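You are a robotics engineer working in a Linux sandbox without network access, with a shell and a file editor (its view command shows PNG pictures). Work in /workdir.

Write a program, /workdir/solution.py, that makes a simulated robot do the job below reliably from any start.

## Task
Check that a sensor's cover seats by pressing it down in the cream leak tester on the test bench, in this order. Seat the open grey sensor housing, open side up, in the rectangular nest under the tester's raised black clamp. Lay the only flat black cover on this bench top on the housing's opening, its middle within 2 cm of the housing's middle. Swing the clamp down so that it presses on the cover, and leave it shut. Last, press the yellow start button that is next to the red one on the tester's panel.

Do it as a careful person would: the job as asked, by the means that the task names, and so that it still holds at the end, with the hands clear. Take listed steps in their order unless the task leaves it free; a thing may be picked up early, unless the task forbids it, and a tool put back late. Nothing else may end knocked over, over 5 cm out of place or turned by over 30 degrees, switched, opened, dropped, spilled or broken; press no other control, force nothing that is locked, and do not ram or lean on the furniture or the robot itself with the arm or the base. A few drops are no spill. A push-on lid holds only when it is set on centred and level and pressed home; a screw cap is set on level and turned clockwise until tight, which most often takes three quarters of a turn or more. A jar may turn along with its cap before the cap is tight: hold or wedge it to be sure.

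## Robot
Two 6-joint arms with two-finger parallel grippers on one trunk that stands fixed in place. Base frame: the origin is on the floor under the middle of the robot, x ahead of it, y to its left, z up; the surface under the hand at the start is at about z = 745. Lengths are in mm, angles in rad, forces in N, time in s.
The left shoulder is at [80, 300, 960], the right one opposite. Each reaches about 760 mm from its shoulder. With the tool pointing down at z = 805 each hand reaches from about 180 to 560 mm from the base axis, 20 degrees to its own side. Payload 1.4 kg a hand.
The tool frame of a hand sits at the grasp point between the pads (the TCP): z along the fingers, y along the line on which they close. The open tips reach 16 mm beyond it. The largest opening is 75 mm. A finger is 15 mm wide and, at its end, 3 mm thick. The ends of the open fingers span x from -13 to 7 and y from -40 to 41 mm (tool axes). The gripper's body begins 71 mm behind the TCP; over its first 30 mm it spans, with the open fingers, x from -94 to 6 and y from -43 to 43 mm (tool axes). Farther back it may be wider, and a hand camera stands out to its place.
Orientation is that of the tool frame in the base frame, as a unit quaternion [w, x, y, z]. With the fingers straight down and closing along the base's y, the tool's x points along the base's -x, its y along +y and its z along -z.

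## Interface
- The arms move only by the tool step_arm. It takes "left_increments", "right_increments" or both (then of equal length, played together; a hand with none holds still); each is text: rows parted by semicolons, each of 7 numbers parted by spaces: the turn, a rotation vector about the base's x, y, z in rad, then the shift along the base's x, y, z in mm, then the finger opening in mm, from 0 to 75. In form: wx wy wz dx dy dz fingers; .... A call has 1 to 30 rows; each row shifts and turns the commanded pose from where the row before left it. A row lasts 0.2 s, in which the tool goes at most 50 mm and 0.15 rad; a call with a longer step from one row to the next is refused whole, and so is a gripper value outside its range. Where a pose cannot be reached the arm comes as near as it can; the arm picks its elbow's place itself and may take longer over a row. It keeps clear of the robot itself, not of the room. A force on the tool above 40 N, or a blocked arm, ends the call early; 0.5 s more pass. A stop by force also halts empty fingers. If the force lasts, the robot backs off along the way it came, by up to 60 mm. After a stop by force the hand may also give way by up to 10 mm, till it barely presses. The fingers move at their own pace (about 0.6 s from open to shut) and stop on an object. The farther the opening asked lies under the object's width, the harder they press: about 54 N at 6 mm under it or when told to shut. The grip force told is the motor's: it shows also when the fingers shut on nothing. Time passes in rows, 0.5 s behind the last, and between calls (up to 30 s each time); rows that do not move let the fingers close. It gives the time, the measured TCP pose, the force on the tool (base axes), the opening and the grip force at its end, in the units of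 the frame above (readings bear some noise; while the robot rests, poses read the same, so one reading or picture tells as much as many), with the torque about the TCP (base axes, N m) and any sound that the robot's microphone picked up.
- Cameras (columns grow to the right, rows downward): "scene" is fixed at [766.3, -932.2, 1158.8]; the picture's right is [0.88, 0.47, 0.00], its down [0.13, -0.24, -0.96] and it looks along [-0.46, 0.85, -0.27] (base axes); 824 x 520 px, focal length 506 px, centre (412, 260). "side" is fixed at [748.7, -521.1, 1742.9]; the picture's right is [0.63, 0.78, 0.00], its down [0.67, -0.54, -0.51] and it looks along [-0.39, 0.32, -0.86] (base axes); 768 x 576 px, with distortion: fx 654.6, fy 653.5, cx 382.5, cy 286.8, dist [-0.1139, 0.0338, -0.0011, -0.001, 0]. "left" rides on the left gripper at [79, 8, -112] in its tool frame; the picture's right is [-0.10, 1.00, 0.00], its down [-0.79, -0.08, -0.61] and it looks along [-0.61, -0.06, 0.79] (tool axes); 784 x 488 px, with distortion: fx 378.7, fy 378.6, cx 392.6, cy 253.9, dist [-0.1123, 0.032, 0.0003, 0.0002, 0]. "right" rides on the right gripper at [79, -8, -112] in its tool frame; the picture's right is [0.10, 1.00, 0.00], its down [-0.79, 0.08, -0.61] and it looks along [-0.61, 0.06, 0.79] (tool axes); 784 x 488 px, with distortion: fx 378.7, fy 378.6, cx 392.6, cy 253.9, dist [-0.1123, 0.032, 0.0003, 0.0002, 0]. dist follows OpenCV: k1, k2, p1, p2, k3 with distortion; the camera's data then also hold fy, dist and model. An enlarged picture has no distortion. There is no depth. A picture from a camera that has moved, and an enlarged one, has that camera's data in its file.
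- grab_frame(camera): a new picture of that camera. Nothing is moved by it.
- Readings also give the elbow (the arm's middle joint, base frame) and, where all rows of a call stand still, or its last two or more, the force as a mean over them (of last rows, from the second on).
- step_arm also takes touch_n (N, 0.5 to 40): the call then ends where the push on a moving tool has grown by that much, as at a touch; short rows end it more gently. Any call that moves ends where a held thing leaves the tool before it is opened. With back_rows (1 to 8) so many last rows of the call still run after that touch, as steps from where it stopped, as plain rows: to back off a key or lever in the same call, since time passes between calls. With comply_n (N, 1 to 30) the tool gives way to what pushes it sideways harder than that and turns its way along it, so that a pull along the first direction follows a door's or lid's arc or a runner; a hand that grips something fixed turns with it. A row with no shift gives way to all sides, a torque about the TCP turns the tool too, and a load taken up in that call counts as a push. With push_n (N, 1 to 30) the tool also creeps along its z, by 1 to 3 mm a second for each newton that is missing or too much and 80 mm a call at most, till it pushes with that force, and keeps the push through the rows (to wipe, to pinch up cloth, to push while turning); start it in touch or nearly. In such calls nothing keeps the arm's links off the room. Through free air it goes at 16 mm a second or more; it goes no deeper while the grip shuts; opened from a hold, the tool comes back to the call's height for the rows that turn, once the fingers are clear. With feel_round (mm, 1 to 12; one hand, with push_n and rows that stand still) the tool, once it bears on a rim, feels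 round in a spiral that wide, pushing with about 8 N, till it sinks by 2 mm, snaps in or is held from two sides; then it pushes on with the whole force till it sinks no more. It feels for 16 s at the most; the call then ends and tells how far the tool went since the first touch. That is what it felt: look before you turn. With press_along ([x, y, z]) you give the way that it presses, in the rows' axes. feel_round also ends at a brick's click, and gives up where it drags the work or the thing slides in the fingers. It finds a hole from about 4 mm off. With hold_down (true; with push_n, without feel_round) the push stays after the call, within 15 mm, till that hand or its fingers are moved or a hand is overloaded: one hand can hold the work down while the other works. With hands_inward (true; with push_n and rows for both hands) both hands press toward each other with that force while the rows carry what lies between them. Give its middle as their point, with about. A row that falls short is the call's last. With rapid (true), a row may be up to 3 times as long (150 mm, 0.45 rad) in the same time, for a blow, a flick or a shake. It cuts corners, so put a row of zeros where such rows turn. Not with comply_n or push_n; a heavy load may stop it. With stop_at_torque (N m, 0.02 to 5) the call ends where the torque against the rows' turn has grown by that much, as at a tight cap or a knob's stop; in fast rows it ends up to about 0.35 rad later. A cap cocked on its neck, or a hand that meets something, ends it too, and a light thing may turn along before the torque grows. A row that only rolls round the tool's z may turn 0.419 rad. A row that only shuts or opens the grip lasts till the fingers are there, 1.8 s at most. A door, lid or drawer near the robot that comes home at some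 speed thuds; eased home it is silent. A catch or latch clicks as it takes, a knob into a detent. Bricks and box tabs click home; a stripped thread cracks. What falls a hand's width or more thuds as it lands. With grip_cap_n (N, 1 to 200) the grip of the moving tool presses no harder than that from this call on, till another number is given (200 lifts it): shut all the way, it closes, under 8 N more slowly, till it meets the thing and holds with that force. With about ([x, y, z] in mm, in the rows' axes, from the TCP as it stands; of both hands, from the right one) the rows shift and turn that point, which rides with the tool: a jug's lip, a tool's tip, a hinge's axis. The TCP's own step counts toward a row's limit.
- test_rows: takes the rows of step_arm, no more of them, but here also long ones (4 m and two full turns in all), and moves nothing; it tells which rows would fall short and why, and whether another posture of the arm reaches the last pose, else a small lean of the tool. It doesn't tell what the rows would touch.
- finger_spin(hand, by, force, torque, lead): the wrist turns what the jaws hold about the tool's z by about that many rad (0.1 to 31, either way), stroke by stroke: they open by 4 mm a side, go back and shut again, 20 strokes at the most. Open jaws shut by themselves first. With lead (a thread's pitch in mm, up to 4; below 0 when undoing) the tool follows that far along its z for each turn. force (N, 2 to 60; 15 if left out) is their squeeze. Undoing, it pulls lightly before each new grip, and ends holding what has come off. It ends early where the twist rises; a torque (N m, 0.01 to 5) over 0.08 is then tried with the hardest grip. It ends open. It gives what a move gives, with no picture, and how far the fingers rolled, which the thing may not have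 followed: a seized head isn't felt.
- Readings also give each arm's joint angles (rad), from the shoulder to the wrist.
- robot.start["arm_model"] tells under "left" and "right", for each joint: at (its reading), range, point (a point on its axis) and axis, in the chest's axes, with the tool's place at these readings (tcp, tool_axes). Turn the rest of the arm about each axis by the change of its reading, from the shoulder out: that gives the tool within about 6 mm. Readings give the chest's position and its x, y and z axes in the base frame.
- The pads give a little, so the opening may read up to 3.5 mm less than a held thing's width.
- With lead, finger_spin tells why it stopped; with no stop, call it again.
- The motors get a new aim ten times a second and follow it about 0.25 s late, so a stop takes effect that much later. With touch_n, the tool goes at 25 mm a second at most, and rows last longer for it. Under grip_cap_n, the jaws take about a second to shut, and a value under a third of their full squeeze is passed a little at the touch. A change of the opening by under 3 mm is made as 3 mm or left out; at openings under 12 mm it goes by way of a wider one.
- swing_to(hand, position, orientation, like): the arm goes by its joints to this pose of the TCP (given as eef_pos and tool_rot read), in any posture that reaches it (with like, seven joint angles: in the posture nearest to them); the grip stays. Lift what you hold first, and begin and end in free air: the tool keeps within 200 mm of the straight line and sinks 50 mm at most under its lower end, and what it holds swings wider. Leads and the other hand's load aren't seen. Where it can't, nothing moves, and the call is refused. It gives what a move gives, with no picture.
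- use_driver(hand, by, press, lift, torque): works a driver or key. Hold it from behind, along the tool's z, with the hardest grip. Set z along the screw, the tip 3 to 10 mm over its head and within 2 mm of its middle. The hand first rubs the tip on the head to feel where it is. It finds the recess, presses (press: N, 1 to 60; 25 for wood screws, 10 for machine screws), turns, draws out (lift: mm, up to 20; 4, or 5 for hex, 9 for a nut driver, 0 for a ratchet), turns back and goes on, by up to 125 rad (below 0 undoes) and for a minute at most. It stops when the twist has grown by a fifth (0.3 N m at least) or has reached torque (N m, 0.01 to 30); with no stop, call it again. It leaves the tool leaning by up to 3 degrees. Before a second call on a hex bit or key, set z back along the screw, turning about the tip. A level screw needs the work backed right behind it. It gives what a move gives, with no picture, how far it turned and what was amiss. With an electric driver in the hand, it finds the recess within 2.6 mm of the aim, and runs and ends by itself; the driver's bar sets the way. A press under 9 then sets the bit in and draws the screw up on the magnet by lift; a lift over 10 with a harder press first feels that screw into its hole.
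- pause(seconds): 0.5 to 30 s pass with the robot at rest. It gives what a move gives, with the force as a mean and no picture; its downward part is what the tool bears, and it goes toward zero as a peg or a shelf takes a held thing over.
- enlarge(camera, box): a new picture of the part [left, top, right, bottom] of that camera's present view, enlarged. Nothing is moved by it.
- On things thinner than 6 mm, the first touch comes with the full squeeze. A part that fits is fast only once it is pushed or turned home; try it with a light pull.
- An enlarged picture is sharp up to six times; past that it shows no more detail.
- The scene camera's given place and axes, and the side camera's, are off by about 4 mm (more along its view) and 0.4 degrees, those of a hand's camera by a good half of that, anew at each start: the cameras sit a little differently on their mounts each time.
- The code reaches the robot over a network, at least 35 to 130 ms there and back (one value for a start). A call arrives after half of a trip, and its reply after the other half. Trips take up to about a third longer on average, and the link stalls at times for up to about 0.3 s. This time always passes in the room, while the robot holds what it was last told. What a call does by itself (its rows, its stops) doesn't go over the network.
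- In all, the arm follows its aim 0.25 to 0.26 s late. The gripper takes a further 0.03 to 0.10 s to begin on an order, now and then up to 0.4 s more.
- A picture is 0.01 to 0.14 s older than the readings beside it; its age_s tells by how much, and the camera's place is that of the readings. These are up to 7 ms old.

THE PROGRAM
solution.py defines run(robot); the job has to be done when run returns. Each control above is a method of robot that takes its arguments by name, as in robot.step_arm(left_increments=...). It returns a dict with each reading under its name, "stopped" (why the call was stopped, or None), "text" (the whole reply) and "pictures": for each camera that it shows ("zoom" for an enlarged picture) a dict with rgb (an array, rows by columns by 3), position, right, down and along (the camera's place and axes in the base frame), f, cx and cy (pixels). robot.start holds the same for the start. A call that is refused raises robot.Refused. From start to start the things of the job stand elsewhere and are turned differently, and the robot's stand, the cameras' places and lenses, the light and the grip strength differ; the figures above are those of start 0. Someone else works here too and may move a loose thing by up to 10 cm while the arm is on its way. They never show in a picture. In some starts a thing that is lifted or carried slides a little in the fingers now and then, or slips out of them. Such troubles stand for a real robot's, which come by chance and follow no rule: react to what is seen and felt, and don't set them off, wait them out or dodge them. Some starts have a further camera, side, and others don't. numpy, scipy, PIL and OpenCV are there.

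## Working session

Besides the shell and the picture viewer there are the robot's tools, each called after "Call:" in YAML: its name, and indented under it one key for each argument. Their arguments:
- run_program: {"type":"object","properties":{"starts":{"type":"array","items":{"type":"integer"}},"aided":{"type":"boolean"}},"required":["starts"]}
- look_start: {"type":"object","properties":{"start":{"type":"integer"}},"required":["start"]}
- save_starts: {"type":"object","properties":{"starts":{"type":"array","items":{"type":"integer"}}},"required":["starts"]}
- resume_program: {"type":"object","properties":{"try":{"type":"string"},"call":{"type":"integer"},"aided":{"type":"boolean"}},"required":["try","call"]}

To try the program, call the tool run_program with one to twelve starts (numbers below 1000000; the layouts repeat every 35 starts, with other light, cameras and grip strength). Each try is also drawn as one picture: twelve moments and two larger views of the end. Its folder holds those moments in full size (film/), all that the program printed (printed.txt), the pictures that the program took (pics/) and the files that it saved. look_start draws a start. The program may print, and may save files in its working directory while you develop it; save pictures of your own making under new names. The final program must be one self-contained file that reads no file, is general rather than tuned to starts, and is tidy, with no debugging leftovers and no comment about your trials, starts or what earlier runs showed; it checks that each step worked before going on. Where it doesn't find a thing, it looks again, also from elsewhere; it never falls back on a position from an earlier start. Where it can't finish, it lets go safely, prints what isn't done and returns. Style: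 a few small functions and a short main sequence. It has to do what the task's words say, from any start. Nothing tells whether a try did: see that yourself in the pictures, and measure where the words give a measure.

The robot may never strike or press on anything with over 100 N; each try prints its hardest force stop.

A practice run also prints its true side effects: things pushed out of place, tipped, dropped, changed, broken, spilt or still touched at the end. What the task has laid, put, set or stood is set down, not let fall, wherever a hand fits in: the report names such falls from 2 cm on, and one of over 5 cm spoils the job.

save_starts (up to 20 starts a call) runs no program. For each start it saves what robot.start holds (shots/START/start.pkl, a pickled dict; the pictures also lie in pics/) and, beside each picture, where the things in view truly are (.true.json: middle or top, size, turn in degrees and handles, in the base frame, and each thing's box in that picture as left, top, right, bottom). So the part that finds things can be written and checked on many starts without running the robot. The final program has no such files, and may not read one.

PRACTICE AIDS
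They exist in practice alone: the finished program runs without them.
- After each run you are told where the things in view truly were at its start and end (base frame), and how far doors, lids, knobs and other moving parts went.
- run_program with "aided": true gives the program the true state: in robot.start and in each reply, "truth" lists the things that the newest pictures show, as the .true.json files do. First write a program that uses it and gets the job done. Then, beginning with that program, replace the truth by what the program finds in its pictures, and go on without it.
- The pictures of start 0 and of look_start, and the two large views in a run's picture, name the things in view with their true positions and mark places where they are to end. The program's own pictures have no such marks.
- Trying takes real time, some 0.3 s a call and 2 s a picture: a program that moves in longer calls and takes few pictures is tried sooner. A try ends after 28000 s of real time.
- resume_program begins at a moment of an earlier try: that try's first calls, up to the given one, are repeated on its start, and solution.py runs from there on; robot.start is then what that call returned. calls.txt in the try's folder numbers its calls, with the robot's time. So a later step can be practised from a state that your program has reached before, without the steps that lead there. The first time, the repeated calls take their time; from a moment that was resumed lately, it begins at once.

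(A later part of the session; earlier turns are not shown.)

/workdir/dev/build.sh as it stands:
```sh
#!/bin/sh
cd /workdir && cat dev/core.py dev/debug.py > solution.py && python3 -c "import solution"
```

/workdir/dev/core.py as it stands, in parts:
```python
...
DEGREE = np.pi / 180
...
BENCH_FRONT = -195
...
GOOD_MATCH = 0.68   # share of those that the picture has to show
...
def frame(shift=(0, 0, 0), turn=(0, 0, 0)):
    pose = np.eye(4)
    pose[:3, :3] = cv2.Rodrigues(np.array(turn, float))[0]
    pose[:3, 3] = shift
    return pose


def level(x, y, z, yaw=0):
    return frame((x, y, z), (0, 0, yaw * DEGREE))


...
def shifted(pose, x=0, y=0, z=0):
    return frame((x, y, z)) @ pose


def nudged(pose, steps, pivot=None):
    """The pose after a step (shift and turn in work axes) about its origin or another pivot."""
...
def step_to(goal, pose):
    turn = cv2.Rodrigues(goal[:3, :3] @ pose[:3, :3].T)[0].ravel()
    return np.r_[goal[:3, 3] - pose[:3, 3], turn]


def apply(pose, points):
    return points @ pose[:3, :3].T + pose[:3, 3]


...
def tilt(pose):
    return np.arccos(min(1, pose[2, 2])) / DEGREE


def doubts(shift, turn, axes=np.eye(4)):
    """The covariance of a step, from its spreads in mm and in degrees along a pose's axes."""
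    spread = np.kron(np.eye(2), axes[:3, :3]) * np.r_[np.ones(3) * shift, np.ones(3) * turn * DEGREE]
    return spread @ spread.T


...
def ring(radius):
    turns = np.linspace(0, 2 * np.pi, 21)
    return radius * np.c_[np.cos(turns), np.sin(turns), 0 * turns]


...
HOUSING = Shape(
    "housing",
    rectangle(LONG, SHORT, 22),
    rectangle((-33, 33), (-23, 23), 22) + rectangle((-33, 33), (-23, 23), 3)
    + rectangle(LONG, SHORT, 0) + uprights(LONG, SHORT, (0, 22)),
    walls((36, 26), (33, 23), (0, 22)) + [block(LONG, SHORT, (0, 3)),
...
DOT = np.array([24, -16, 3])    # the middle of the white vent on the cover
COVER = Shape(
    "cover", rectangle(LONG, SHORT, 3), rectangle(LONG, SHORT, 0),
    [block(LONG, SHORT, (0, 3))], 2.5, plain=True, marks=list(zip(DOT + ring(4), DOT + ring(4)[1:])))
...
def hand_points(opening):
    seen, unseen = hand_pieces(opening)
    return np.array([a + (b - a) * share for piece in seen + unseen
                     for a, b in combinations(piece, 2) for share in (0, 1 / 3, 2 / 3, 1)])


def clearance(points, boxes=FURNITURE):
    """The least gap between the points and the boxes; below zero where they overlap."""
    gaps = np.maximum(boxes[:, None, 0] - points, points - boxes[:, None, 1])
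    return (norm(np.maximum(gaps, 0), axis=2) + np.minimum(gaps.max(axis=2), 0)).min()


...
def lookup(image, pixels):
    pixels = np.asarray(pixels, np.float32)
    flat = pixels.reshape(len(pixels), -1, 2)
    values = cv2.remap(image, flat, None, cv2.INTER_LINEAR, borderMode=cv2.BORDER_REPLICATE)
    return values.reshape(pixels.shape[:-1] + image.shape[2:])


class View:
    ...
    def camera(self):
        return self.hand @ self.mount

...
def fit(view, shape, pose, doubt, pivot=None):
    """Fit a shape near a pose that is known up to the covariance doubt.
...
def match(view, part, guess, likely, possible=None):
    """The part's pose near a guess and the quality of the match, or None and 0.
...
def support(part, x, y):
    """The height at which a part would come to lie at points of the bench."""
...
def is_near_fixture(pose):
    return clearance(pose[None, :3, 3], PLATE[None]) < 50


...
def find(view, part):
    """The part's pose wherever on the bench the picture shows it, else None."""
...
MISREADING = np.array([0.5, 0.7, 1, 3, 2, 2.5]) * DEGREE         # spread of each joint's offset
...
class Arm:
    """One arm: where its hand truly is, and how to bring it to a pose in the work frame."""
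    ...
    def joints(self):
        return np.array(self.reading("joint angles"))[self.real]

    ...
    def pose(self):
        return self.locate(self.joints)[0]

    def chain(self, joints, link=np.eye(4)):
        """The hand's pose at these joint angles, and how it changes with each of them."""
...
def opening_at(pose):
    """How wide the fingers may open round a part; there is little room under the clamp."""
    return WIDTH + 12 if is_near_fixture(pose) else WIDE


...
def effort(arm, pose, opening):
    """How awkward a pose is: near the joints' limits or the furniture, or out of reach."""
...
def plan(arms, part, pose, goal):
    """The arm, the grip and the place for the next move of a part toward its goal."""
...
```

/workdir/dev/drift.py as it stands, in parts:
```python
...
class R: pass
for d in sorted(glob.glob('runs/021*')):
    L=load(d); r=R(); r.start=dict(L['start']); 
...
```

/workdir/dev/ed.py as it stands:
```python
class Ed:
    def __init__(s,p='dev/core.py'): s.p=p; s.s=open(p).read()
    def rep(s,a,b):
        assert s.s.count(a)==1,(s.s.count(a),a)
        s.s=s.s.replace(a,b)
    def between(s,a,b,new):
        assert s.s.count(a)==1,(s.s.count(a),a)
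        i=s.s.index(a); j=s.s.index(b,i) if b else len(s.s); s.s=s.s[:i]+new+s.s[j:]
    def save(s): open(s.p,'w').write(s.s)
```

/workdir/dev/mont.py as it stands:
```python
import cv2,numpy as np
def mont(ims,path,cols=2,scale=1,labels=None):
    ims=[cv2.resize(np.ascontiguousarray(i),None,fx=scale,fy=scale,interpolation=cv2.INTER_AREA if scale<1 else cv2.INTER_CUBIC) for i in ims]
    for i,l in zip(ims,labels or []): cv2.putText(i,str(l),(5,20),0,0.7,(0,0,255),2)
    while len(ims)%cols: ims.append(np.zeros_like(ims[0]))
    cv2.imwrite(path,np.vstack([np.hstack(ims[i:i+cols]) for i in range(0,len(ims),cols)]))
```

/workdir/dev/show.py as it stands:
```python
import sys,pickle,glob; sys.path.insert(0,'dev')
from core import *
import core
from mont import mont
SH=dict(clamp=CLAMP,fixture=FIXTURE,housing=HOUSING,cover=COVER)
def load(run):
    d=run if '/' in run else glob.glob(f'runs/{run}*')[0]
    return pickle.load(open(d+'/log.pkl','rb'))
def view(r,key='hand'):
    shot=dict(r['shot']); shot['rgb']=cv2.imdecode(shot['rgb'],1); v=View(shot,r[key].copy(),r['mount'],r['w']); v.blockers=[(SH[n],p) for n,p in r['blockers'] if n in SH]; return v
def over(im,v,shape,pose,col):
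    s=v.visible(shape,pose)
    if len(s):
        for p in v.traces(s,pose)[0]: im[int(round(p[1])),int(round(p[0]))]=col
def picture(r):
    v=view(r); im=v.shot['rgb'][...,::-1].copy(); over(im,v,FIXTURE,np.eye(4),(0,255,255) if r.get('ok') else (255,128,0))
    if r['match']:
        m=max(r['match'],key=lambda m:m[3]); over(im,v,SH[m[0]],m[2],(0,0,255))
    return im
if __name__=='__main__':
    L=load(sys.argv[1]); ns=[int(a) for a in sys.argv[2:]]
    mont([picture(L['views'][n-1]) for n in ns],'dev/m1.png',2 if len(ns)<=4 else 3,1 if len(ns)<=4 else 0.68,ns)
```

```bash
cd /workdir && cat > dev/dot3.py <<'E'
import sys; sys.path.insert(0,'dev')
from show import *
np.set_printoptions(precision=2,suppress=True,linewidth=200)
def contrast(view,guess):
    shifts = np.array(list(product(range(-3, 4), range(-3, 4), [0])), float)
    pixels = view.pixels(apply(guess, DOT + shifts[:, None] + np.r_[ring(1.5), ring(7.5)]))
    inner, outer = np.split(lookup(view.tones, pixels)[..., 0], 2, axis=1)
    return (inner.min(axis=1) - np.percentile(outer, 85, axis=1)).max()
R=pickle.load(open('dev/fp.pkl','rb')); out={}; C={}
for r in R:
    if r['part']!='cover': continue
    p=r['pose'][:3,3]; onfix=abs(p[1])<110 and p[0]>-100
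    kind='bench' if not onfix else 'nest' if r['placed'] and norm(p[:2])<9 else 'FALSE'
    if r['d'] not in C: C={r['d']:load(r['d'])}
    v=view(C[r['d']]['views'][r['n']-1])
    out.setdefault(kind,{})[r['d'],r['n'],r['placed']]=(contrast(v,r['pose']),norm(v.camera[:3,3]-p))
for k,o in out.items():
    s=sorted(o.items(),key=lambda a:a[1][0]); print(k,len(s))
    for a in (s if k=='FALSE' else s[:6]): print('   ',a[0],'%.2f at %.0f mm'%a[1])
E
python3 dev/dot3.py
```

```text
bench 67
    ('021_start28', 15, False) 0.87 at 678 mm
    ('020_start23', 12, False) 1.20 at 209 mm
    ('021_start25', 23, False) 1.23 at 205 mm
    ('022_start32', 23, False) 1.23 at 473 mm
    ('022_start37', 22, False) 1.26 at 204 mm
    ('021_start24', 12, False) 1.26 at 201 mm
nest 41
    ('020_start18', 28, True) 0.82 at 541 mm
    ('020_start18', 33, True) 0.93 at 464 mm
    ('020_start18', 29, True) 1.16 at 530 mm
    ('020_start18', 26, True) 1.19 at 236 mm
    ('020_start18', 34, True) 1.19 at 439 mm
    ('019_start10', 21, True) 1.20 at 206 mm
FALSE 11
    ('019_start14', 19, False) -0.25 at 194 mm
    ('020_start16', 21, True) -0.11 at 206 mm
    ('021_start28', 9, False) -0.03 at 205 mm
    ('019_start8', 19, True) -0.02 at 204 mm
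    ('019_start7', 19, False) 0.48 at 201 mm
    ('020_start17', 22, False) 0.51 at 197 mm
    ('019_start9', 18, False) 0.55 at 194 mm
    ('022_start37', 30, True) 1.34 at 204 mm
    ('022_start36', 21, True) 1.36 at 203 mm
    ('022_start33', 26, True) 1.39 at 207 mm
    ('022_start35', 17, True) 1.40 at 206 mm
```

```bash
cd /workdir && cat > dev/dot4.py <<'E'
import sys; sys.path.insert(0,'dev')
from show import *
np.set_printoptions(precision=2,suppress=True,linewidth=200)
def contrast(view,guess):
    shifts = np.array(list(product(range(-20, 21), range(-20, 21), [0])), float)
    pixels = view.pixels(apply(guess, DOT + shifts[:, None] + np.r_[ring(1.5), ring(7.5)]))
    inner, outer = np.split(lookup(view.tones, pixels)[..., 0], 2, axis=1)
    return ((inner.min(axis=1) - np.percentile(outer, 85, axis=1))*(lookup(view.free, pixels).mean(axis=1) > 0.7)).max()
F=[];T=[]
for d in sorted(glob.glob('runs/02[012]*')+glob.glob('runs/019*')):
    V=load(d)['views']
    k=[i for i,v in enumerate(V) if any(m[0]=='cover' and m[5]=='spot' and m[3]>0 for m in v['match']) and v['by']=='take']
    if not k: continue
    for r in V[max(0,k[0]-3):k[0]]:
        v=view(r); F.append(max(contrast(v,level(0,y,52,yaw)) for yaw in (90,-90) for y in (-30,0,30)))
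    for r in V:
        for m in r['match'][-1:]:
            if m[0]=='cover' and m[3]>0.8: T.append((round(float(contrast(view(r),m[2])),2),d[5:],r['n']))
print(np.sort(F)[-20:]); print(sorted(T)[:12],len(T))
E
python3 dev/dot4.py
```

```text
[0.53 0.53 0.53 0.54 0.54 0.54 0.54 0.55 0.55 0.55 0.56 0.56 0.57 0.57 0.59 0.6  0.63 0.64 0.65 1.06]
[(1.05, '019_start10', 19), (1.05, '019_start10', 20), (1.06, '019_start10', 18), (1.09, '020_start18', 23), (1.09, '020_start18', 24), (1.11, '020_start18', 20), (1.14, '020_start17', 27), (1.15, '021_start27', 23), (1.17, '020_start16', 13), (1.17, '020_start18', 21), (1.18, '020_start18', 22), (1.19, '020_start17', 29)] 272
```

```bash
cd /workdir && cat > dev/e23.py <<'E'
import sys; sys.path.insert(0,'dev')
from ed import Ed
e=Ed()
e.rep("if contrast.max() > 0.5 else None","if contrast.max() > 0.72 else None")
e.between("def spot(view, part, *guesses):","def find(",'''def credit(part, pose, quality):
    """How far a match is to be believed: the fixture's own edges mimic steep or sunken parts."""
    if pose is None or pose[2, 3] < support(part, *pose[:2, 3]) - 12 - 8 * (not is_near_fixture(pose)):
        return 0
    return quality - 0.012 * max(0, tilt(pose) - 5)


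def spot(view, part, *guesses):
    """The part's pose if the picture shows it lying near one of the guesses, else None."""
    aside = 1.5 if part is COVER else 8
    flat, leaning = doubts((aside, aside, 2), (0.7, 0.7, 6)), doubts(aside / 2 + 3, 7)
    found = [match(view, part, guess, flat, leaning if is_near_fixture(guess) else None)
             for guess in guesses]
    best = max(found, key=lambda result: credit(part, *result), default=(None, 0))
    return best[0] if credit(part, *best) > GOOD_MATCH else None


''')
e.rep(''' - 12 - 8 * (not is_near_fixture(pose)):''',''' - 14:''')
e.save()
E
python3 dev/e23.py; sh dev/build.sh; sed -n '/>> take/,/take -> True/p' runs/022_start32/trace.txt | head -60 | sed -e 's/ corr / c/' | cut -c1-170; python3 dev/show.py 022_start32 1 2 3 4 5 6 7 8 9
```

```text
>> take right housing (-72.1 222.0 -0.3 | yaw 61.7 tilt 0.5) (-2.8 0.0 30.0 | yaw -0.0 tilt 10.0) []
     move r 1 (-73.7 219.5 100.5 | yaw 61.7 tilt 10.4) err [ 1.1  3.6 10.1] 0.9 F [7. 7. 1.] w 75.1 t 16.3
  look v2 right (-74.8 215.9 90.4 | yaw 61.5 tilt 11.2) fix q 0.00
    match housing (-89.7 212.2 -13.4 | yaw 61.4 tilt 2.6) q 0.70 in tool [30.2 12.9 99.6]
     move r 2 (-90.4 210.9 32.5 | yaw 61.4 tilt 7.4) err [4.8 2.8 4.2] 0.9 F [-7. -7. -1.] w 75.1 t 19.6
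  look v3 right (-95.2 208.2 28.3 | yaw 61.6 tilt 6.6) fix q 0.00
    match housing None q 0.00 in tool None
<< take -> False 17.8s
>> let_go right housing
     move r 1 (-95.2 207.4 43.3 | yaw 61.6 tilt 6.6) err [-0.1  1.4  3.8] 0.4 F [ 1.  1. -2.] w 75.1 t 22.4
     move r 1 (-95.2 207.4 43.3 | yaw 61.6 tilt 6.6) err [-0.5 -0.6 -2.7] 0.3 F [-1. -1. -2.] w 75.1 t 23.6
     move r 1 (-95.2 207.4 43.3 | yaw 61.6 tilt 6.6) err [-0.8 -0.8 -4.2] 0.3 F [ 0. -1. -1.] w 75.1 t 24.8
     move r 2 (-95.2 207.4 98.3 | yaw 61.6 tilt 6.6) err [-0.2 -0.2  0.5] 0.5 F [6. 5. 0.] w 75.1 t 27.6
<< let_go -> None 9.6s
  look v4 right (-95.0 207.6 97.7 | yaw 61.6 tilt 7.1) fix q 0.00
>> search [right, left] housing v4 [] [(0.0 0.0 30.0 | yaw 90.0 tilt 0.0), (0.0 0.0 30.0 | yaw -90.0 tilt 0.0), (-72.1 222.0 -0.3 | yaw 61.7 tilt 0.5)]
    match housing None q 0.00 in tool None
    match housing None q 0.00 in tool None
    match housing (-72.2 231.3 5.0 | yaw 61.7 tilt 1.5) q 0.83 in tool [-20.   -9.4  95.9]
<< search -> (-72.2 231.3 5.0 | yaw 61.7 tilt 1.5) 
   lies_at (-72.2 231.3 5.0 | yaw 61.7 tilt 1.5) (0.0 0.0 30.0 | yaw 90.0 tilt 0.0) 3.20 -> False 
   plan [right, left] housing (-72.2 231.3 5.0 | yaw 61.7 tilt 1.5) (0.0 0.0 30.0 | yaw 90.0 tilt 0.0) -> [right, (-2.8 0.0 30.0 | yaw -0.0 tilt 10.0), (0.0 0.0 30.0 | ya
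>> take right housing (-72.2 231.3 5.0 | yaw 61.7 tilt 1.5) (-2.8 0.0 30.0 | yaw -0.0 tilt 10.0) []
     move r 1 (-74.0 228.3 105.7 | yaw 61.7 tilt 11.4) err [ 5.9  3.9 -1. ] 1.8 F [4. 4. 0.] w 75.1 t 31.2
  look v5 right (-79.9 224.4 106.7 | yaw 61.7 tilt 13.2) fix q 0.00
    match housing (-73.2 230.7 4.6 | yaw 61.9 tilt 1.6) q 0.87 in tool [ 14.7  -1.2 101.4]
     move r 2 (-75.0 227.5 50.3 | yaw 61.9 tilt 11.6) err [-1.4 -2.1 -3.8] 1.1 F [-4. -4.  1.] w 75.1 t 34.2
  look v6 right (-73.6 229.7 54.1 | yaw 61.8 tilt 12.5) fix q 0.00
    match housing (-71.5 230.1 4.8 | yaw 61.5 tilt 1.2) q 0.78 in tool [ 9.3 -1.  48.4]
     move r 1 (-73.2 227.2 50.5 | yaw 61.5 tilt 11.2) err [1.8 1.3 8.4] 0.4 F [3. 4. 0.] w 75.1 t 35.9
     move r 1 (-73.2 227.2 50.5 | yaw 61.5 tilt 11.2) err [3.1 3.1 6.3] 0.4 F [-4. -4.  0.] w 75.1 t 37.1
     move r 1 (-73.2 227.2 50.5 | yaw 61.5 tilt 11.2) err [ -2.1  -2.4 -10.4] 2.1 F [-7. -7.  0.] w 75.1 t 38.3
     move r 1 (-73.2 227.2 50.5 | yaw 61.5 tilt 11.2) err [1.8 1.5 2. ] 0.3 F [-3. -3.  0.] w 75.1 t 39.7
     move r 1 (-73.2 227.2 34.7 | yaw 61.5 tilt 11.2) err [-3.2 -3.5 -0.9] 1.2 F [-7. -7.  2.] w 75.1 t 41.3
     move r 1 (-73.2 227.2 34.7 | yaw 61.5 tilt 11.2) err [3.7 3.6 7.9] 0.8 F [-2. -3.  0.] w 75.1 t 42.5
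     move r 1 (-73.2 227.2 34.7 | yaw 61.5 tilt 11.2) err [ -9.7  -9.8 -19. ] 3.7 F [ 5.  6. -2.] w 75.1 t 43.9
  look v7 right (-63.5 237.0 53.7 | yaw 61.4 tilt 14.8) fix q 0.00
    match housing (-70.8 229.9 3.9 | yaw 61.4 tilt 0.7) q 0.78 in tool [22.   4.  45.7]
     move r 1 (-72.3 227.1 33.8 | yaw 61.4 tilt 10.7) err [5.6 5.7 9.6] 1.1 F [ 1.  1. -0.] w 75.1 t 45.8
     move r 1 (-72.3 227.1 33.8 | yaw 61.4 tilt 10.7) err [1.4 1.1 0.7] 0.7 F [-1. -0. -1.] w 75.1 t 47.1
     move r 1 (-72.3 227.1 33.8 | yaw 61.4 tilt 10.7) err [-5.4 -4.9 -8.6] 2.8 F [-4. -3. -1.] w 75.1 t 48.3
  look v8 right (-66.9 232.0 42.5 | yaw 61.3 tilt 13.4) fix q 0.00
    match housing (-69.9 231.0 5.5 | yaw 61.4 tilt 1.2) q 0.76 in tool [10.8  2.6 35.4]
     move r 1 (-71.5 228.0 35.4 | yaw 61.4 tilt 11.2) err [3.5 4.5 5.1] 0.6 F [-8. -8.  2.] w 75.1 t 50.1
     move r 1 (-71.5 228.0 35.4 | yaw 61.4 tilt 11.2) err [-1.9 -2.  -2. ] 1.1 F [2. 3. 0.] w 75.1 t 51.2
     move r 1 (-71.5 228.0 35.4 | yaw 61.4 tilt 11.2) err [ 7.6  9.4 12.2] 2.3 F [ 4.  4. -0.] w 75.1 t 52.5
  look v9 right (-79.1 218.6 23.2 | yaw 61.1 tilt 9.0) fix q 0.00
    match housing (-70.8 229.1 4.4 | yaw 61.3 tilt 1.1) q 0.74 in tool [-10.1  -2.4  20.7]
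<< take -> False 33.3s
>> let_go right housing
     move r 1 (-79.3 218.5 38.3 | yaw 61.1 tilt 9.1) err [ 0.1  0.2 -0.7] 0.2 F [ 2.  2. -2.] w 75.1 t 55.1
     move r 2 (-79.3 218.5 93.3 | yaw 61.1 tilt 9.1) err [-0.6 -0.6 -5.6] 2.7 F [4. 3. 0.] w 75.1 t 58.0
<< let_go -> None 7.6s
  look v10 right (-78.7 219.1 98.8 | yaw 61.1 tilt 11.7) fix q 0.00
>> search [right, left] housing v10 [] [(0.0 0.0 30.0 | yaw 90.0 tilt 0.0), (0.0 0.0 30.0 | yaw -90.0 tilt 0.0), (-72.2 231.3 5.0 | yaw 61.7 tilt 1.5)]
    match housing None q 0.00 in tool None
    match housing None q 0.00 in tool None
    match housing (-70.0 230.3 5.2 | yaw 61.4 tilt 1.4) q 0.91 in tool [ 5.2 -1.9 94.5]
<< search -> (-70.0 230.3 5.2 | yaw 61.4 tilt 1.4) 
   lies_at (-70.0 230.3 5.2 | yaw 61.4 tilt 1.4) (0.0 0.0 30.0 | yaw 90.0 tilt 0.0) 3.20 -> False 
```

View /workdir/dev/m1.png

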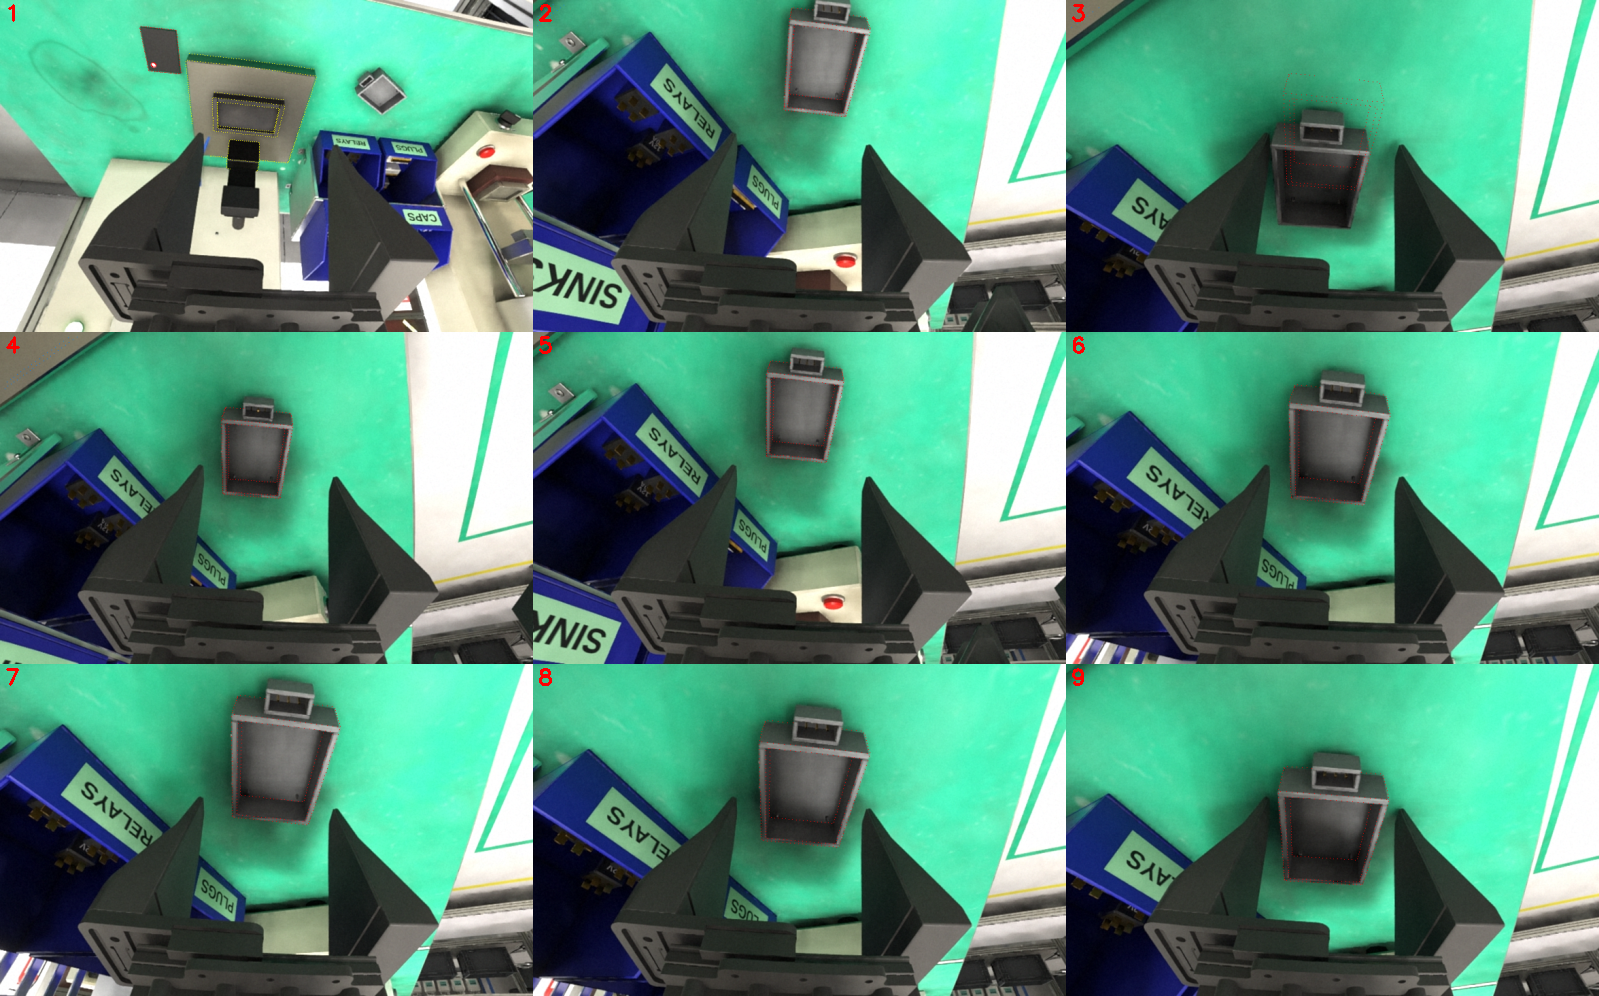

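```bash
cd /workdir && cat > dev/jl.py <<'E'
import sys; sys.path.insert(0,'dev')
from show import *
np.set_printoptions(precision=1,suppress=True,linewidth=200,sign=' ',floatmode='fixed')
class R: pass
def arms(L):
    r=R(); r.start=dict(L['start']); tm=core.true_mount; core.true_mount=lambda s,m,o:m
    r.start['pictures']={s:dict(right=[1,0,0],down=[0,1,0],along=[0,0,1],position=[0,0,0]) for s in('left','right')}
    A={s:Arm(r,s) for s in ('left','right')}; core.true_mount=tm; return A
def commands(L,side):
    """(clock, commanded joints, read joints, force) after each call of that arm"""
    a=arms(L)[side]; a.stand=np.eye(4); j=a.joints; P=a.chain(j)[0]; out=[]
    for n,k,r in L['calls']:
        if n=='step_arm' and side+'_increments' in k:
            for row in k[side+'_increments'].split(';'):
                w=np.array(row.split(),float); P=nudged(P,np.r_[w[3:6],w[:3]])
                for _ in range(6):
                    p,s=a.chain(j); j=j+np.linalg.lstsq(s,step_to(P,p),rcond=None)[0]
            out.append((r['clock'],j.copy(),np.array(r[side+'_joint angles'])[a.real],np.array(r[side+'_ft_force'])))
    return out
if __name__=='__main__':
    L=load(sys.argv[1]); last=None
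    for t,c,j,f in commands(L,'right'):
        if float(sys.argv[2])<=t<=float(sys.argv[3]): print('%5.1f'%t,'read',j[1:4]/DEGREE,'dcmd',(c-last[0])[1:4]/DEGREE,'dread',(j-last[1])[1:4]/DEGREE,'lead',(c-j)[1:4]/DEGREE,f)
        last=c,j
E
python3 dev/jl.py 022_start32 30 56; echo; python3 dev/jl.py 021_start21 198 206;  python3 dev/jl.py 021_start21 231 240
```

```text
 31.2 read [ 67.8  28.7  75.0] dcmd [-1.8  2.0 -6.3] dread [-2.4  2.7 -6.5] lead [-0.9  1.1 -0.6] [ 4.4  4.4  0.4]
 34.2 read [ 73.5  29.3  69.4] dcmd [ 8.1 -2.0 -4.4] dread [ 5.7  0.6 -5.6] lead [ 1.5 -1.5  0.5] [-3.7 -3.7  1.4]
 35.9 read [ 76.4  26.2  71.3] dcmd [ 1.0 -1.3  1.1] dread [ 2.9 -3.1  1.9] lead [-0.3  0.3 -0.3] [ 3.4  3.6  0.3]
 37.1 read [ 74.8  28.8  70.3] dcmd [-1.9  1.8 -0.4] dread [-1.5  2.6 -1.0] lead [-0.7 -0.5  0.3] [-4.5 -4.0  0.5]
 38.3 read [ 72.9  29.0  69.7] dcmd [-0.3 -0.8  0.2] dread [-1.9  0.2 -0.6] lead [ 0.9 -1.5  1.1] [-7.3 -7.4  0.4]
 39.7 read [ 74.6  28.3  70.5] dcmd [ 1.7 -1.0  0.8] dread [ 1.7 -0.7  0.8] lead [ 0.9 -1.8  1.1] [-3.3 -3.4  0.1]
 41.3 read [ 77.1  26.2  69.1] dcmd [ 1.7 -0.3 -2.7] dread [ 2.5 -2.1 -1.4] lead [ 0.1  0.0 -0.2] [-7.1 -7.2  1.7]
 42.5 read [ 75.8  30.8  67.7] dcmd [-0.4  2.0  0.3] dread [-1.3  4.6 -1.4] lead [ 1.0 -2.6  1.5] [-2.5 -3.1  0.2]
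 43.9 read [ 76.0  24.5  69.4] dcmd [-0.9 -2.8 -0.3] dread [ 0.2 -6.3  1.7] lead [-0.1  0.9 -0.5] [ 5.1  5.8 -1.8]
 45.8 read [ 77.0  29.0  69.2] dcmd [ 1.0  3.5  0.3] dread [ 1.0  4.5 -0.2] lead [-0.1 -0.1 -0.0] [ 1.3  1.2 -0.3]
 47.1 read [ 75.7  29.6  68.1] dcmd [-0.9 -1.1 -0.3] dread [-1.3  0.6 -1.1] lead [ 0.3 -1.8  0.8] [-1.1 -0.5 -1.1]
 48.3 read [ 76.0  27.0  68.4] dcmd [ 0.0 -1.6  0.0] dread [ 0.3 -2.6  0.3] lead [ 0.0 -0.8  0.5] [-4.5 -3.1 -0.6]
 50.1 read [ 76.3  29.0  68.9] dcmd [ 0.7  2.0  0.1] dread [ 0.3  2.0  0.5] lead [ 0.4 -0.8  0.1] [-7.8 -7.6  1.7]
 51.2 read [ 77.4  25.2  69.9] dcmd [-0.1 -1.0 -0.1] dread [ 1.1 -3.8  1.0] lead [-0.8  2.0 -1.0] [ 1.9  2.9  0.2]
 52.5 read [ 77.1  29.0  69.8] dcmd [ 0.1  2.8  0.1] dread [-0.3  3.8 -0.1] lead [-0.4  1.0 -0.8] [ 3.9  4.4 -0.2]
 53.6 read [ 76.7  29.8  69.3] dcmd [ 0.4 -1.0  0.8] dread [-0.4  0.8 -0.5] lead [ 0.4 -0.8  0.5] [ 1.6  0.2  1.0]
 55.1 read [ 75.7  28.3  71.7] dcmd [-1.6 -1.8  2.5] dread [-1.0 -1.5  2.3] lead [-0.2 -1.1  0.6] [ 1.9  2.1 -1.5]

199.2 read [ 61.2  24.7  53.9] dcmd [ 49.2 -79.0  17.2] dread [ 50.2 -81.6  19.0] lead [-1.6  3.1 -2.2] [ 6.8  4.8  1.4]
200.8 read [ 60.0  27.3  49.9] dcmd [-0.4  2.4 -3.6] dread [-1.2  2.6 -4.0] lead [-0.8  2.9 -1.8] [-3.0 -0.8 -0.5]
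202.1 read [ 58.7  33.2  48.1] dcmd [-0.4  2.7  0.4] dread [-1.3  5.9 -1.8] lead [ 0.1 -0.3  0.3] [ 2.8  2.9  0.4]
203.3 read [ 60.3  29.0  50.8] dcmd [ 1.3 -3.3  2.1] dread [ 1.5 -4.2  2.7] lead [-0.2  0.6 -0.2] [-3.4 -0.7 -1.1]
205.2 read [ 56.8  41.7  41.7] dcmd [-4.3 12.6 -9.1] dread [-3.5 12.7 -9.1] lead [-1.0  0.5 -0.2] [-6.5 -1.3 -3.6]
231.8 read [ 62.3  24.8  75.7] dcmd [ 49.5 -77.8  38.5] dread [ 50.6 -81.9  40.0] lead [-1.7  2.9 -1.7] [-1.6  0.4 -1.0]
232.9 read [ 62.8  27.6  73.7] dcmd [ 1.6  3.2 -2.2] dread [ 0.5  2.8 -2.0] lead [-0.5  3.3 -1.9] [ 0.6  0.6  1.1]
234.3 read [ 62.3  29.9  72.4] dcmd [-1.0  0.4 -0.2] dread [-0.5  2.3 -1.3] lead [-1.0  1.3 -0.9] [-8.1 -3.2 -2.6]
235.6 read [ 62.0  25.9  74.4] dcmd [ 0.1 -3.5  1.8] dread [-0.3 -4.0  2.0] lead [-0.6  1.9 -1.1] [ 8.7  2.9  0.9]
237.0 read [ 61.7  30.5  73.4] dcmd [ 0.9  2.1  0.3] dread [-0.3  4.6 -1.0] lead [ 0.6 -0.6  0.2] [ 1.6 -0.3  1.0]
239.2 read [ 62.0  38.2  65.2] dcmd [ 0.2  7.3 -7.9] dread [ 0.3  7.7 -8.2] lead [ 0.5 -1.0  0.5] [-3.6 -1.1 -0.1]
```

```bash
cd /workdir && cat > dev/cl.py <<'E'
import sys; sys.path.insert(0,'dev')
from show import *
np.set_printoptions(precision=1,suppress=True,linewidth=200,sign=' ',floatmode='fixed')
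L=load(sys.argv[1]); p=np.array(L['start']['right_eef_pos']); lp=p.copy(); lr=p.copy()
for n,k,r in L['calls']:
    if n=='step_arm' and 'right_increments' in k:
        W=np.array([row.split() for row in k['right_increments'].split(';')],float); p=p+W[:,3:6].sum(0); e=np.array(r['right_eef_pos'])
        if float(sys.argv[2])<=r['clock']<=float(sys.argv[3]): print('%5.1f'%r['clock'],len(W),'dcmd',p-lp,'dread',e-lr,'lag',p-e,'dz rows',W[:,5],'turn',W[:,:3].sum(0)/DEGREE)
        lp,lr=p.copy(),e
E
python3 dev/cl.py 022_start32 30 56; sed -i "s#runs/021\*#runs/022_start32#; /^L=load('021/,\$d" dev/drift.py; python3 dev/drift.py; cat dev/still.py | head -30
```

```text
 31.2 6 dcmd [ 16.5  16.0   5.0] dread [ 15.6  16.7   7.1] lag [-0.1  0.7  2.9] dz rows [ 0.9  1.7  1.7  0.7  0.0  0.0] turn [ 4.6 -4.0  0.0]
 34.2 10 dcmd [  5.8   4.0 -62.0] dread [  5.6   4.9 -52.3] lag [ 0.1 -0.2 -6.7] dz rows [-16.7 -14.0 -11.9 -14.0  -5.4  -0.0  -0.0   0.0   0.0   0.0] turn [-0.9  1.5  0.2]
 35.9 3 dcmd [-0.4 -3.1 -3.4] dread [ -1.5  -3.3 -11.3] lag [ 1.2 -0.0  1.2] dz rows [-0.8 -1.7 -0.9] turn [-0.5  0.7 -0.3]
 37.1 3 dcmd [ 0.2 -0.4  9.1] dread [-1.4 -1.6  2.2] lag [ 2.8  1.2  8.1] dz rows [ 3.0  4.1  2.0] turn [ 0.2 -0.6 -0.2]
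 38.3 3 dcmd [ 2.5  2.3  5.9] dread [  5.1   5.3  15.2] lag [ 0.2 -1.8 -1.2] dz rows [ 1.5  2.9  1.5] turn [ 0.5 -0.8 -0.2]
 39.7 4 dcmd [ -2.9  -3.1 -10.1] dread [ -3.8  -4.1 -11.2] lag [ 1.1 -0.8 -0.0] dz rows [-1.4 -3.6 -3.6 -1.5] turn [-1.2  0.9 -0.0]
 41.3 4 dcmd [  5.4   5.0 -14.2] dread [  4.8   5.7 -13.3] lag [ 1.8 -1.4 -0.9] dz rows [-2.3 -4.9 -4.9 -2.0] turn [ 0.8 -1.0  0.1]
 42.5 3 dcmd [-5.8 -5.9 -4.3] dread [-7.1 -7.7 -8.3] lag [ 3.0  0.3  3.0] dz rows [ 3.8 -8.0 -0.1] turn [-1.3  1.3  0.0]
 43.9 4 dcmd [ 11.4  11.2  19.7] dread [ 14.4  13.3  25.2] lag [ 0.1 -1.8 -2.4] dz rows [  1.1   2.7  14.9   1.0] turn [ 2.9 -2.8  0.0]
 45.8 5 dcmd [-13.1 -13.8 -23.4] dread [-14.7 -15.4 -27.2] lag [ 1.7 -0.2  1.4] dz rows [  1.1 -12.4  -5.7  -4.6  -1.7] turn [-3.3  3.4 -0.1]
 47.1 4 dcmd [  6.2   6.2  12.0] dread [ 4.5  4.3  7.6] lag [ 3.4  1.7  5.8] dz rows [-3.3 10.7  3.2  1.3] turn [ 1.7 -1.4 -0.2]
 48.3 3 dcmd [ 5.0  4.7  6.9] dread [ 6.3  6.1  8.9] lag [ 2.1  0.2  3.8] dz rows [-1.2  8.0  0.1] turn [ 1.3 -1.0 -0.2]
 50.1 4 dcmd [ -8.4  -7.6 -14.8] dread [ -7.8  -8.4 -10.9] lag [ 1.4  1.0 -0.1] dz rows [ -1.4 -10.1  -2.3  -0.9] turn [-1.9  2.1  0.1]
 51.2 3 dcmd [ 3.0  3.8  4.7] dread [ 5.0  6.1  6.2] lag [-0.6 -1.3 -1.6] dz rows [ 1.2  2.3  1.2] turn [ 0.9 -0.7 -0.0]
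 52.5 3 dcmd [ -9.0  -9.0 -11.9] dread [ -9.8 -10.3 -12.4] lag [ 0.2  0.0 -1.1] dz rows [ -0.6 -11.0  -0.4] turn [-2.1  2.0 -0.1]
 53.6 1 dcmd [ 0.2 -0.6  0.8] dread [-0.3 -0.2 -0.4] lag [ 0.7 -0.4  0.1] dz rows [ 0.8] turn [-0.2  0.0  0.0]
 55.1 5 dcmd [  1.8   1.8  22.1] dread [-0.2 -0.7 15.6] lag [ 2.7  2.1  6.6] dz rows [ 8.6  3.8  4.6  3.7  1.4] turn [ 0.7 -0.7 -0.0]
runs/022_start32 [(2, [0.4, 0.9, 0.4]), (11, [-0.2, 0.9, -0.5]), (16, [0.6, 1.1, 0.1]), (17, [-0.3, 1.2, 0.5]), (19, [0.0, 1.0, 0.0]), (28, [-1.3, 0.0, -0.1]), (29, [-1.1, -0.2, 0.4]), (30, [-1.1, -0.5, 0.1]), (31, [-1.5, -0.4, -0.6]), (34, [0.7, -0.4, -0.9])]
import sys; sys.path.insert(0,'dev')
from show import *
from scipy.spatial.transform import Rotation as Ro
np.set_printoptions(precision=1,suppress=True,linewidth=200)
def rd(r,side):
    T=np.eye(4); q=r[side+'_tool_rot']; T[:3,:3]=Ro.from_quat([*q[1:],q[0]]).as_matrix(); T[:3,3]=r[side+'_eef_pos']; return T
for run in sys.argv[1:]:
    L=load(run); C=L['calls']; out=[]; last=L['start']; i=0
    for n,k,r in C:
        if n=='grab_frame':
            v=L['views'][i]; i+=1; s=k['camera']
            e=step_to(camera_pose(v['shot'])@inv(v['mount']),rd(last,s)); out.append(round(float(norm(e[:3])),1))
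        elif 'clock' in r: last=r
    print(run,out)
```

```bash
cd /workdir && cat > dev/ex.py <<'E'
import sys; sys.path.insert(0,'dev')
from jl import *
rows=[]
for d in sorted(glob.glob('runs/02[012]*')):
    L=load(d)
    for side in ('right','left'):
        C=commands(L,side)
        for a,b in zip(C,C[1:]):
            dc=(b[1]-a[1])/DEGREE
            if 0.05<abs(dc).max()<5 and abs(b[3][2])<5 and abs(a[3][2])<5: rows.append((a[2][2]/DEGREE,*((a[1]-a[2])/DEGREE)[1:4],*((b[1]-b[2])/DEGREE)[1:4],*dc[1:4]))
R=np.array(rows); np.set_printoptions(precision=2)
for lo,hi in((0,32),(32,40),(40,55),(55,75),(75,180)):
    r=R[(R[:,0]>lo)&(R[:,0]<=hi)]
    X=np.c_[r[:,2],np.sign(r[:,8]),r[:,8],np.ones(len(r))]; c=np.linalg.lstsq(X,r[:,5],rcond=None)[0]
    print(lo,hi,len(r),'lead sd',r[:,4:7].std(0),'mean',r[:,4:7].mean(0),'elbow new~[old,sign,dcmd,1]',c,'res %.2f'%(r[:,5]-X@c).std(),'w',np.polyfit(r[:,5],r[:,[4,6]],1)[0])
E
python3 dev/ex.py
```

```text
0 32 46 lead sd [ 0.77  1.31  0.82] mean [-0.01 -0.06 -0.00] elbow new~[old,sign,dcmd,1] [ 0.43 -0.34  0.04 -0.18] res 1.19 w [-0.37 -0.61]
32 40 24 lead sd [ 0.78  0.98  0.61] mean [-0.00 -0.32  0.09] elbow new~[old,sign,dcmd,1] [ 0.01 -0.23  0.30 -0.26] res 0.89 w [-0.56 -0.55]
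40 55 234 lead sd [ 0.84  0.79  0.76] mean [ 0.02  0.12 -0.14] elbow new~[old,sign,dcmd,1] [ 0.58 -0.02  0.16  0.03] res 0.57 w [-0.17 -0.58]
55 75 498 lead sd [ 0.84  0.62  0.88] mean [ 0.10  0.05  0.05] elbow new~[old,sign,dcmd,1] [ 0.59  0.12  0.10  0.03] res 0.40 w [-0.05 -0.62]
75 180 604 lead sd [ 0.74  0.67  1.14] mean [ 0.10 -0.27 -0.22] elbow new~[old,sign,dcmd,1] [ 0.57  0.26  0.08 -0.03] res 0.37 w [-0.22  0.53]
```

```bash
cd /workdir && cat > dev/rf.py <<'E'
import os; os.environ['OMP_NUM_THREADS']='1'; os.environ['OPENBLAS_NUM_THREADS']='1'
import sys; sys.path.insert(0,'dev')
from show import *
from multiprocessing import Pool
np.set_printoptions(precision=0,suppress=True,linewidth=200)
def job(d):
    L=load(d); out=[]
    for r in L['views']:
        ms=[m for m in r['match'] if m[0]=='housing' and m[5]=='spot']
        if r['by']!='take' or not ms or r['hand'][2,3]<70 or ms[0][3]==0: continue
        v=view(r); g=ms[0][1]; rng=np.random.default_rng(r['n']); res=[]
        for k in range(4):
            gg=g if k==0 else shifted(g,*rng.normal(0,(6,6,4)))
            a=fit(v,HOUSING,gg,doubts((8,8,2),(0.7,0.7,6))); b=fit(v,HOUSING,gg,doubts((8,8,5),(1.5,1.5,4))); res.append((a,b))
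        best=max((x for ab in res for x in ab),key=lambda x:x[2])
        out.append((d[5:],r['n'],best[2],[[(round(float(norm(x[0][:3,3]-best[0][:3,3]))),round(x[2],2)) for x in ab] for ab in res]))
    return out
with Pool(2) as p: R=sum(p.map(job,sorted(glob.glob('runs/02[012]*'))),[])
bad=np.array([[[x[0]>5 for x in ab] for ab in r[3]] for r in R]); print(bad.shape,bad.sum(axis=(0,1)),'both',bad.all(axis=2).sum())
for r in R:
    if any(x[0]>5 for ab in r[3] for x in ab): print(r[0],r[1],'%.2f'%r[2],' '.join('|'.join('%d/%.2f'%x for x in ab) for ab in r[3]))
E
time python3 dev/rf.py
```

```text
(50, 4, 2) [4 1] both 0
020_start16 2 0.84 0/0.83|0/0.84 0/0.81|0/0.77 0/0.80|10/0.67 0/0.83|0/0.84
020_start18 6 0.97 0/0.95|0/0.97 10/0.69|0/0.95 0/0.97|0/0.97 0/0.95|0/0.97
020_start19 12 0.77 0/0.71|0/0.76 0/0.73|0/0.77 9/0.65|0/0.75 0/0.70|0/0.76
021_start21 11 0.80 0/0.72|0/0.80 0/0.78|0/0.80 12/0.63|0/0.79 0/0.76|0/0.80
021_start24 2 0.83 0/0.79|0/0.82 10/0.71|0/0.82 0/0.80|0/0.82 0/0.79|0/0.83
real	0m55.258s
user	1m40.685s
sys	0m5.145s
```

```bash
cd /workdir && cat > dev/e24.py <<'E'
import sys; sys.path.insert(0,'dev')
from ed import Ed
e=Ed()
e.rep('''    flat, leaning = doubts((aside, aside, 2), (0.7, 0.7, 6)), doubts(aside / 2 + 3, 7)
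    found = [match(view, part, guess, flat, leaning if is_near_fixture(guess) else None)
             for guess in guesses]
''','''    flat, leaning = doubts((aside, aside, 2), (0.7, 0.7, 6)), doubts(aside / 2 + 3, 7)
    loose = doubts((aside, aside, 6), (1.5, 1.5, 4))
    found = [match(view, part, guess, flat, leaning if is_near_fixture(guess) else loose)
             for guess in guesses]
''')
e.rep("def match(view, part, guess, likely, possible=None):","def match(view, part, guess, likely, possible):")
e.rep("    if possible is not None and quality < 0.9:","    if quality < 0.9:")
e.rep('''        span = np.ptp(joints, axis=0) / DEGREE
''','''        if joints[0, ELBOW] < 45 * DEGREE:      # a nearly straight arm follows its stretch loosely
            lead -= STRETCH * lead[ELBOW]
        span = np.ptp(joints, axis=0) / DEGREE
''')
e.rep('''PLAY = doubts(2, 0.5)
''','''PLAY = doubts(2, 0.5)
ELBOW = 2
STRETCH = np.array([0, -0.43, 1, -0.57, 0, 0])      # turns that only make the arm shorter
''')
e.rep('''    return max(0, 15 - room.min() / DEGREE) + max(0, 15 - gap) + 10 * max(0, -gap)''','''    return (max(0, 15 - room.min() / DEGREE) + 2 * max(0, 8 - room[:, ELBOW].min() / DEGREE)
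            + max(0, 15 - gap) + 10 * max(0, -gap))''')
e.save()
E
python3 dev/e24.py; sh dev/build.sh; cat dev/tplan.py
```

```text
import sys,pickle,time,json,glob; sys.path.insert(0,'.')
import solution as S
from solution import *
from solution import _d
for s in range(35):
    st=pickle.load(open(f'shots/{s}/start.pkl','rb')); T={t['name']:t for f in glob.glob(f'shots/{s}/pics/*.true.json') for t in json.load(open(f))['things']}
    r=type('R',(),dict(start=st)); N=np.array([*T['leak tester nest']['top'][:2],745]); arms=Arm(r,'right'),Arm(r,'left')
    for a in arms: a.stand=frame(-N)
    out=[]
    for name,part,goal in (('sensor housing',HOUSING,level(0,0,30,90)),('cover',COVER,level(0,0,52,90))):
        pose=level(*(np.array(T[name]['centre'])-N)[:2],0,T[name]['yaw']); t=time.time()
        for k in range(3):
            arm,grip,place=plan(arms,part,pose,goal); h=pose@grip; e=place@grip
            out.append('%s %s p%.0f e%.0f/%.0f yaw%.0f>%.0f%s'%(name[0],arm.side[0],np.degrees(np.arcsin(-grip[2,0]*-1)),effort(arm,h,75),effort(arm,e,52),np.degrees(np.arctan2(-h[0,1],h[1,1])),np.degrees(np.arctan2(-e[0,1],e[1,1])),'' if place[2,3] else '@%d,%d'%tuple(place[:2,3])))
            pose=place
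            if place[2,3]>0: break
        out.append('%.0fs'%(time.time()-t))
    print(s,' | '.join(out))
```

```bash
cd /workdir && cat > dev/mc.py <<'E'
import os; os.environ['OMP_NUM_THREADS']='1'; os.environ['OPENBLAS_NUM_THREADS']='1'
import sys,pickle,time,json,glob; sys.path.insert(0,'dev')
from core import *
import core
from multiprocessing import Pool
core.true_mount=lambda s,m,o:m
def job(s):
    rng=np.random.default_rng(s+int(sys.argv[1]))
    st=pickle.load(open(f'shots/{s}/start.pkl','rb')); T={t['name']:t for f in glob.glob(f'shots/{s}/pics/*.true.json') for t in json.load(open(f))['things']}
    r=type('R',(),dict(start=st)); N=np.array([*T['leak tester nest']['top'][:2],745]); arms=Arm(r,'right'),Arm(r,'left'); out=[]
    for rep in range(4):
      for a in arms: a.stand=frame(-N); a.offsets=rng.normal(0,1,6)*MISREADING*0.9
      for name,part,goal in (('sensor housing',HOUSING,level(0,0,30,90)),('cover',COVER,level(0,0,52,90))):
        while True:
            ang=rng.uniform(0,6.28); d=rng.uniform(50,100)
            pose=level(*((np.array(T[name]['centre'])-N)[:2]+d*np.array([np.cos(ang),np.sin(ang)])),0,T[name]['yaw']+rng.normal(0,6))
            o=apply(pose,part.outline[:,0]*(1.3 if part is HOUSING else 1,1,0))+(0,0,10)
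            if clearance(o)>6 and o[:,0].min()>BENCH_FRONT-10: break
        p0=pose; txt=''; worst=99; n=0
        try:
            for k in range(4):
                arm,grip,place=plan(arms,part,pose,goal); h=pose@grip; e=place@grip; n+=1
                gap=min(clearance(apply(h,hand_points(opening_at(pose)))),99); worst=min(worst,gap)
                txt+=' %s p%.0f e%.0f/%.0f gap%.0f'%(arm.side[0],np.degrees(np.arcsin(grip[2,0])),effort(arm,h,opening_at(pose)),effort(arm,e,52),gap)
                pose=place
                if place[2,3]>0: break
        except Trouble: txt+=' OUT'; worst=-99
        out.append((worst,n,s,name[0],N[:2],p0[:2,3].round(),round(np.degrees(np.arctan2(p0[1,0],p0[0,0]))),txt))
    return out
with Pool(2) as p: R=sum(p.map(job,range(35),1),[])
print(len(R),np.bincount([r[1] for r in R]))
for r in sorted(R,key=lambda r:r[0])[:22]: print(*r[2:])
E
time python3 dev/mc.py 0
```

```text
280 [  4 200  76]
14 s [ 540. -150.] [-74. 250.] -68  OUT
19 c [ 540. -100.] [  20. -368.] -101  OUT
25 s [ 540. -100.] [-143.  375.] -112  OUT
26 s [ 540. -100.] [-82. 213.] -23  OUT
29 s [ 540. -150.] [-32. 189.] 104  l p-20 e27/0 gap-1 r p-0 e0/17 gap41
25 c [ 540. -100.] [   5. -138.] -4  r p-10 e25/0 gap-1 r p10 e0/23 gap31
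32 s [ 490. -150.] [-38. 259.] -119  l p-0 e15/0 gap0 r p-0 e0/16 gap41
3 s [ 540. -150.] [-118.  123.] -153  r p-0 e21/23 gap0
31 s [ 540. -100.] [-44. 242.] -78  l p-0 e12/0 gap3 r p10 e9/13 gap43
8 c [ 540. -100.] [-135.  -58.] -109  r p-0 e12/24 gap3
25 c [ 540. -100.] [-114. -139.] -1  r p-0 e11/21 gap4
33 s [ 540. -150.] [-65. 347.] 31  l p-10 e10/0 gap5 r p-0 e0/18 gap53
8 c [ 540. -100.] [-136.  -75.] -106  r p-0 e10/24 gap5
31 s [ 540. -100.] [-47. 180.] -77  l p-0 e10/0 gap6 r p-0 e4/21 gap53
2 s [ 490. -150.] [-42. 199.] -98  r p-10 e12/10 gap7
15 s [ 540. -100.] [-54. 239.] 52  l p-0 e7/0 gap8 r p-0 e10/19 gap43
25 s [ 540. -100.] [-138.  376.] -118  l p-0 e7/0 gap8 r p10 e31/16 gap45
15 c [ 540. -100.] [-144.  -33.] -135  r p-0 e6/28 gap9
31 c [ 540. -100.] [-139.  -95.] -37  r p-0 e6/24 gap9
4 c [ 540. -200.] [-141.  -89.] -29  r p-0 e5/20 gap10
7 s [ 540. -150.] [-65. 312.] -38  l p-0 e5/0 gap10 r p-0 e1/18 gap76
33 s [ 540. -150.] [-43. 327.] 37  l p-10 e5/0 gap10 r p-0 e0/12 gap56
real	1m9.267s
user	2m9.638s
sys	0m4.584s
```

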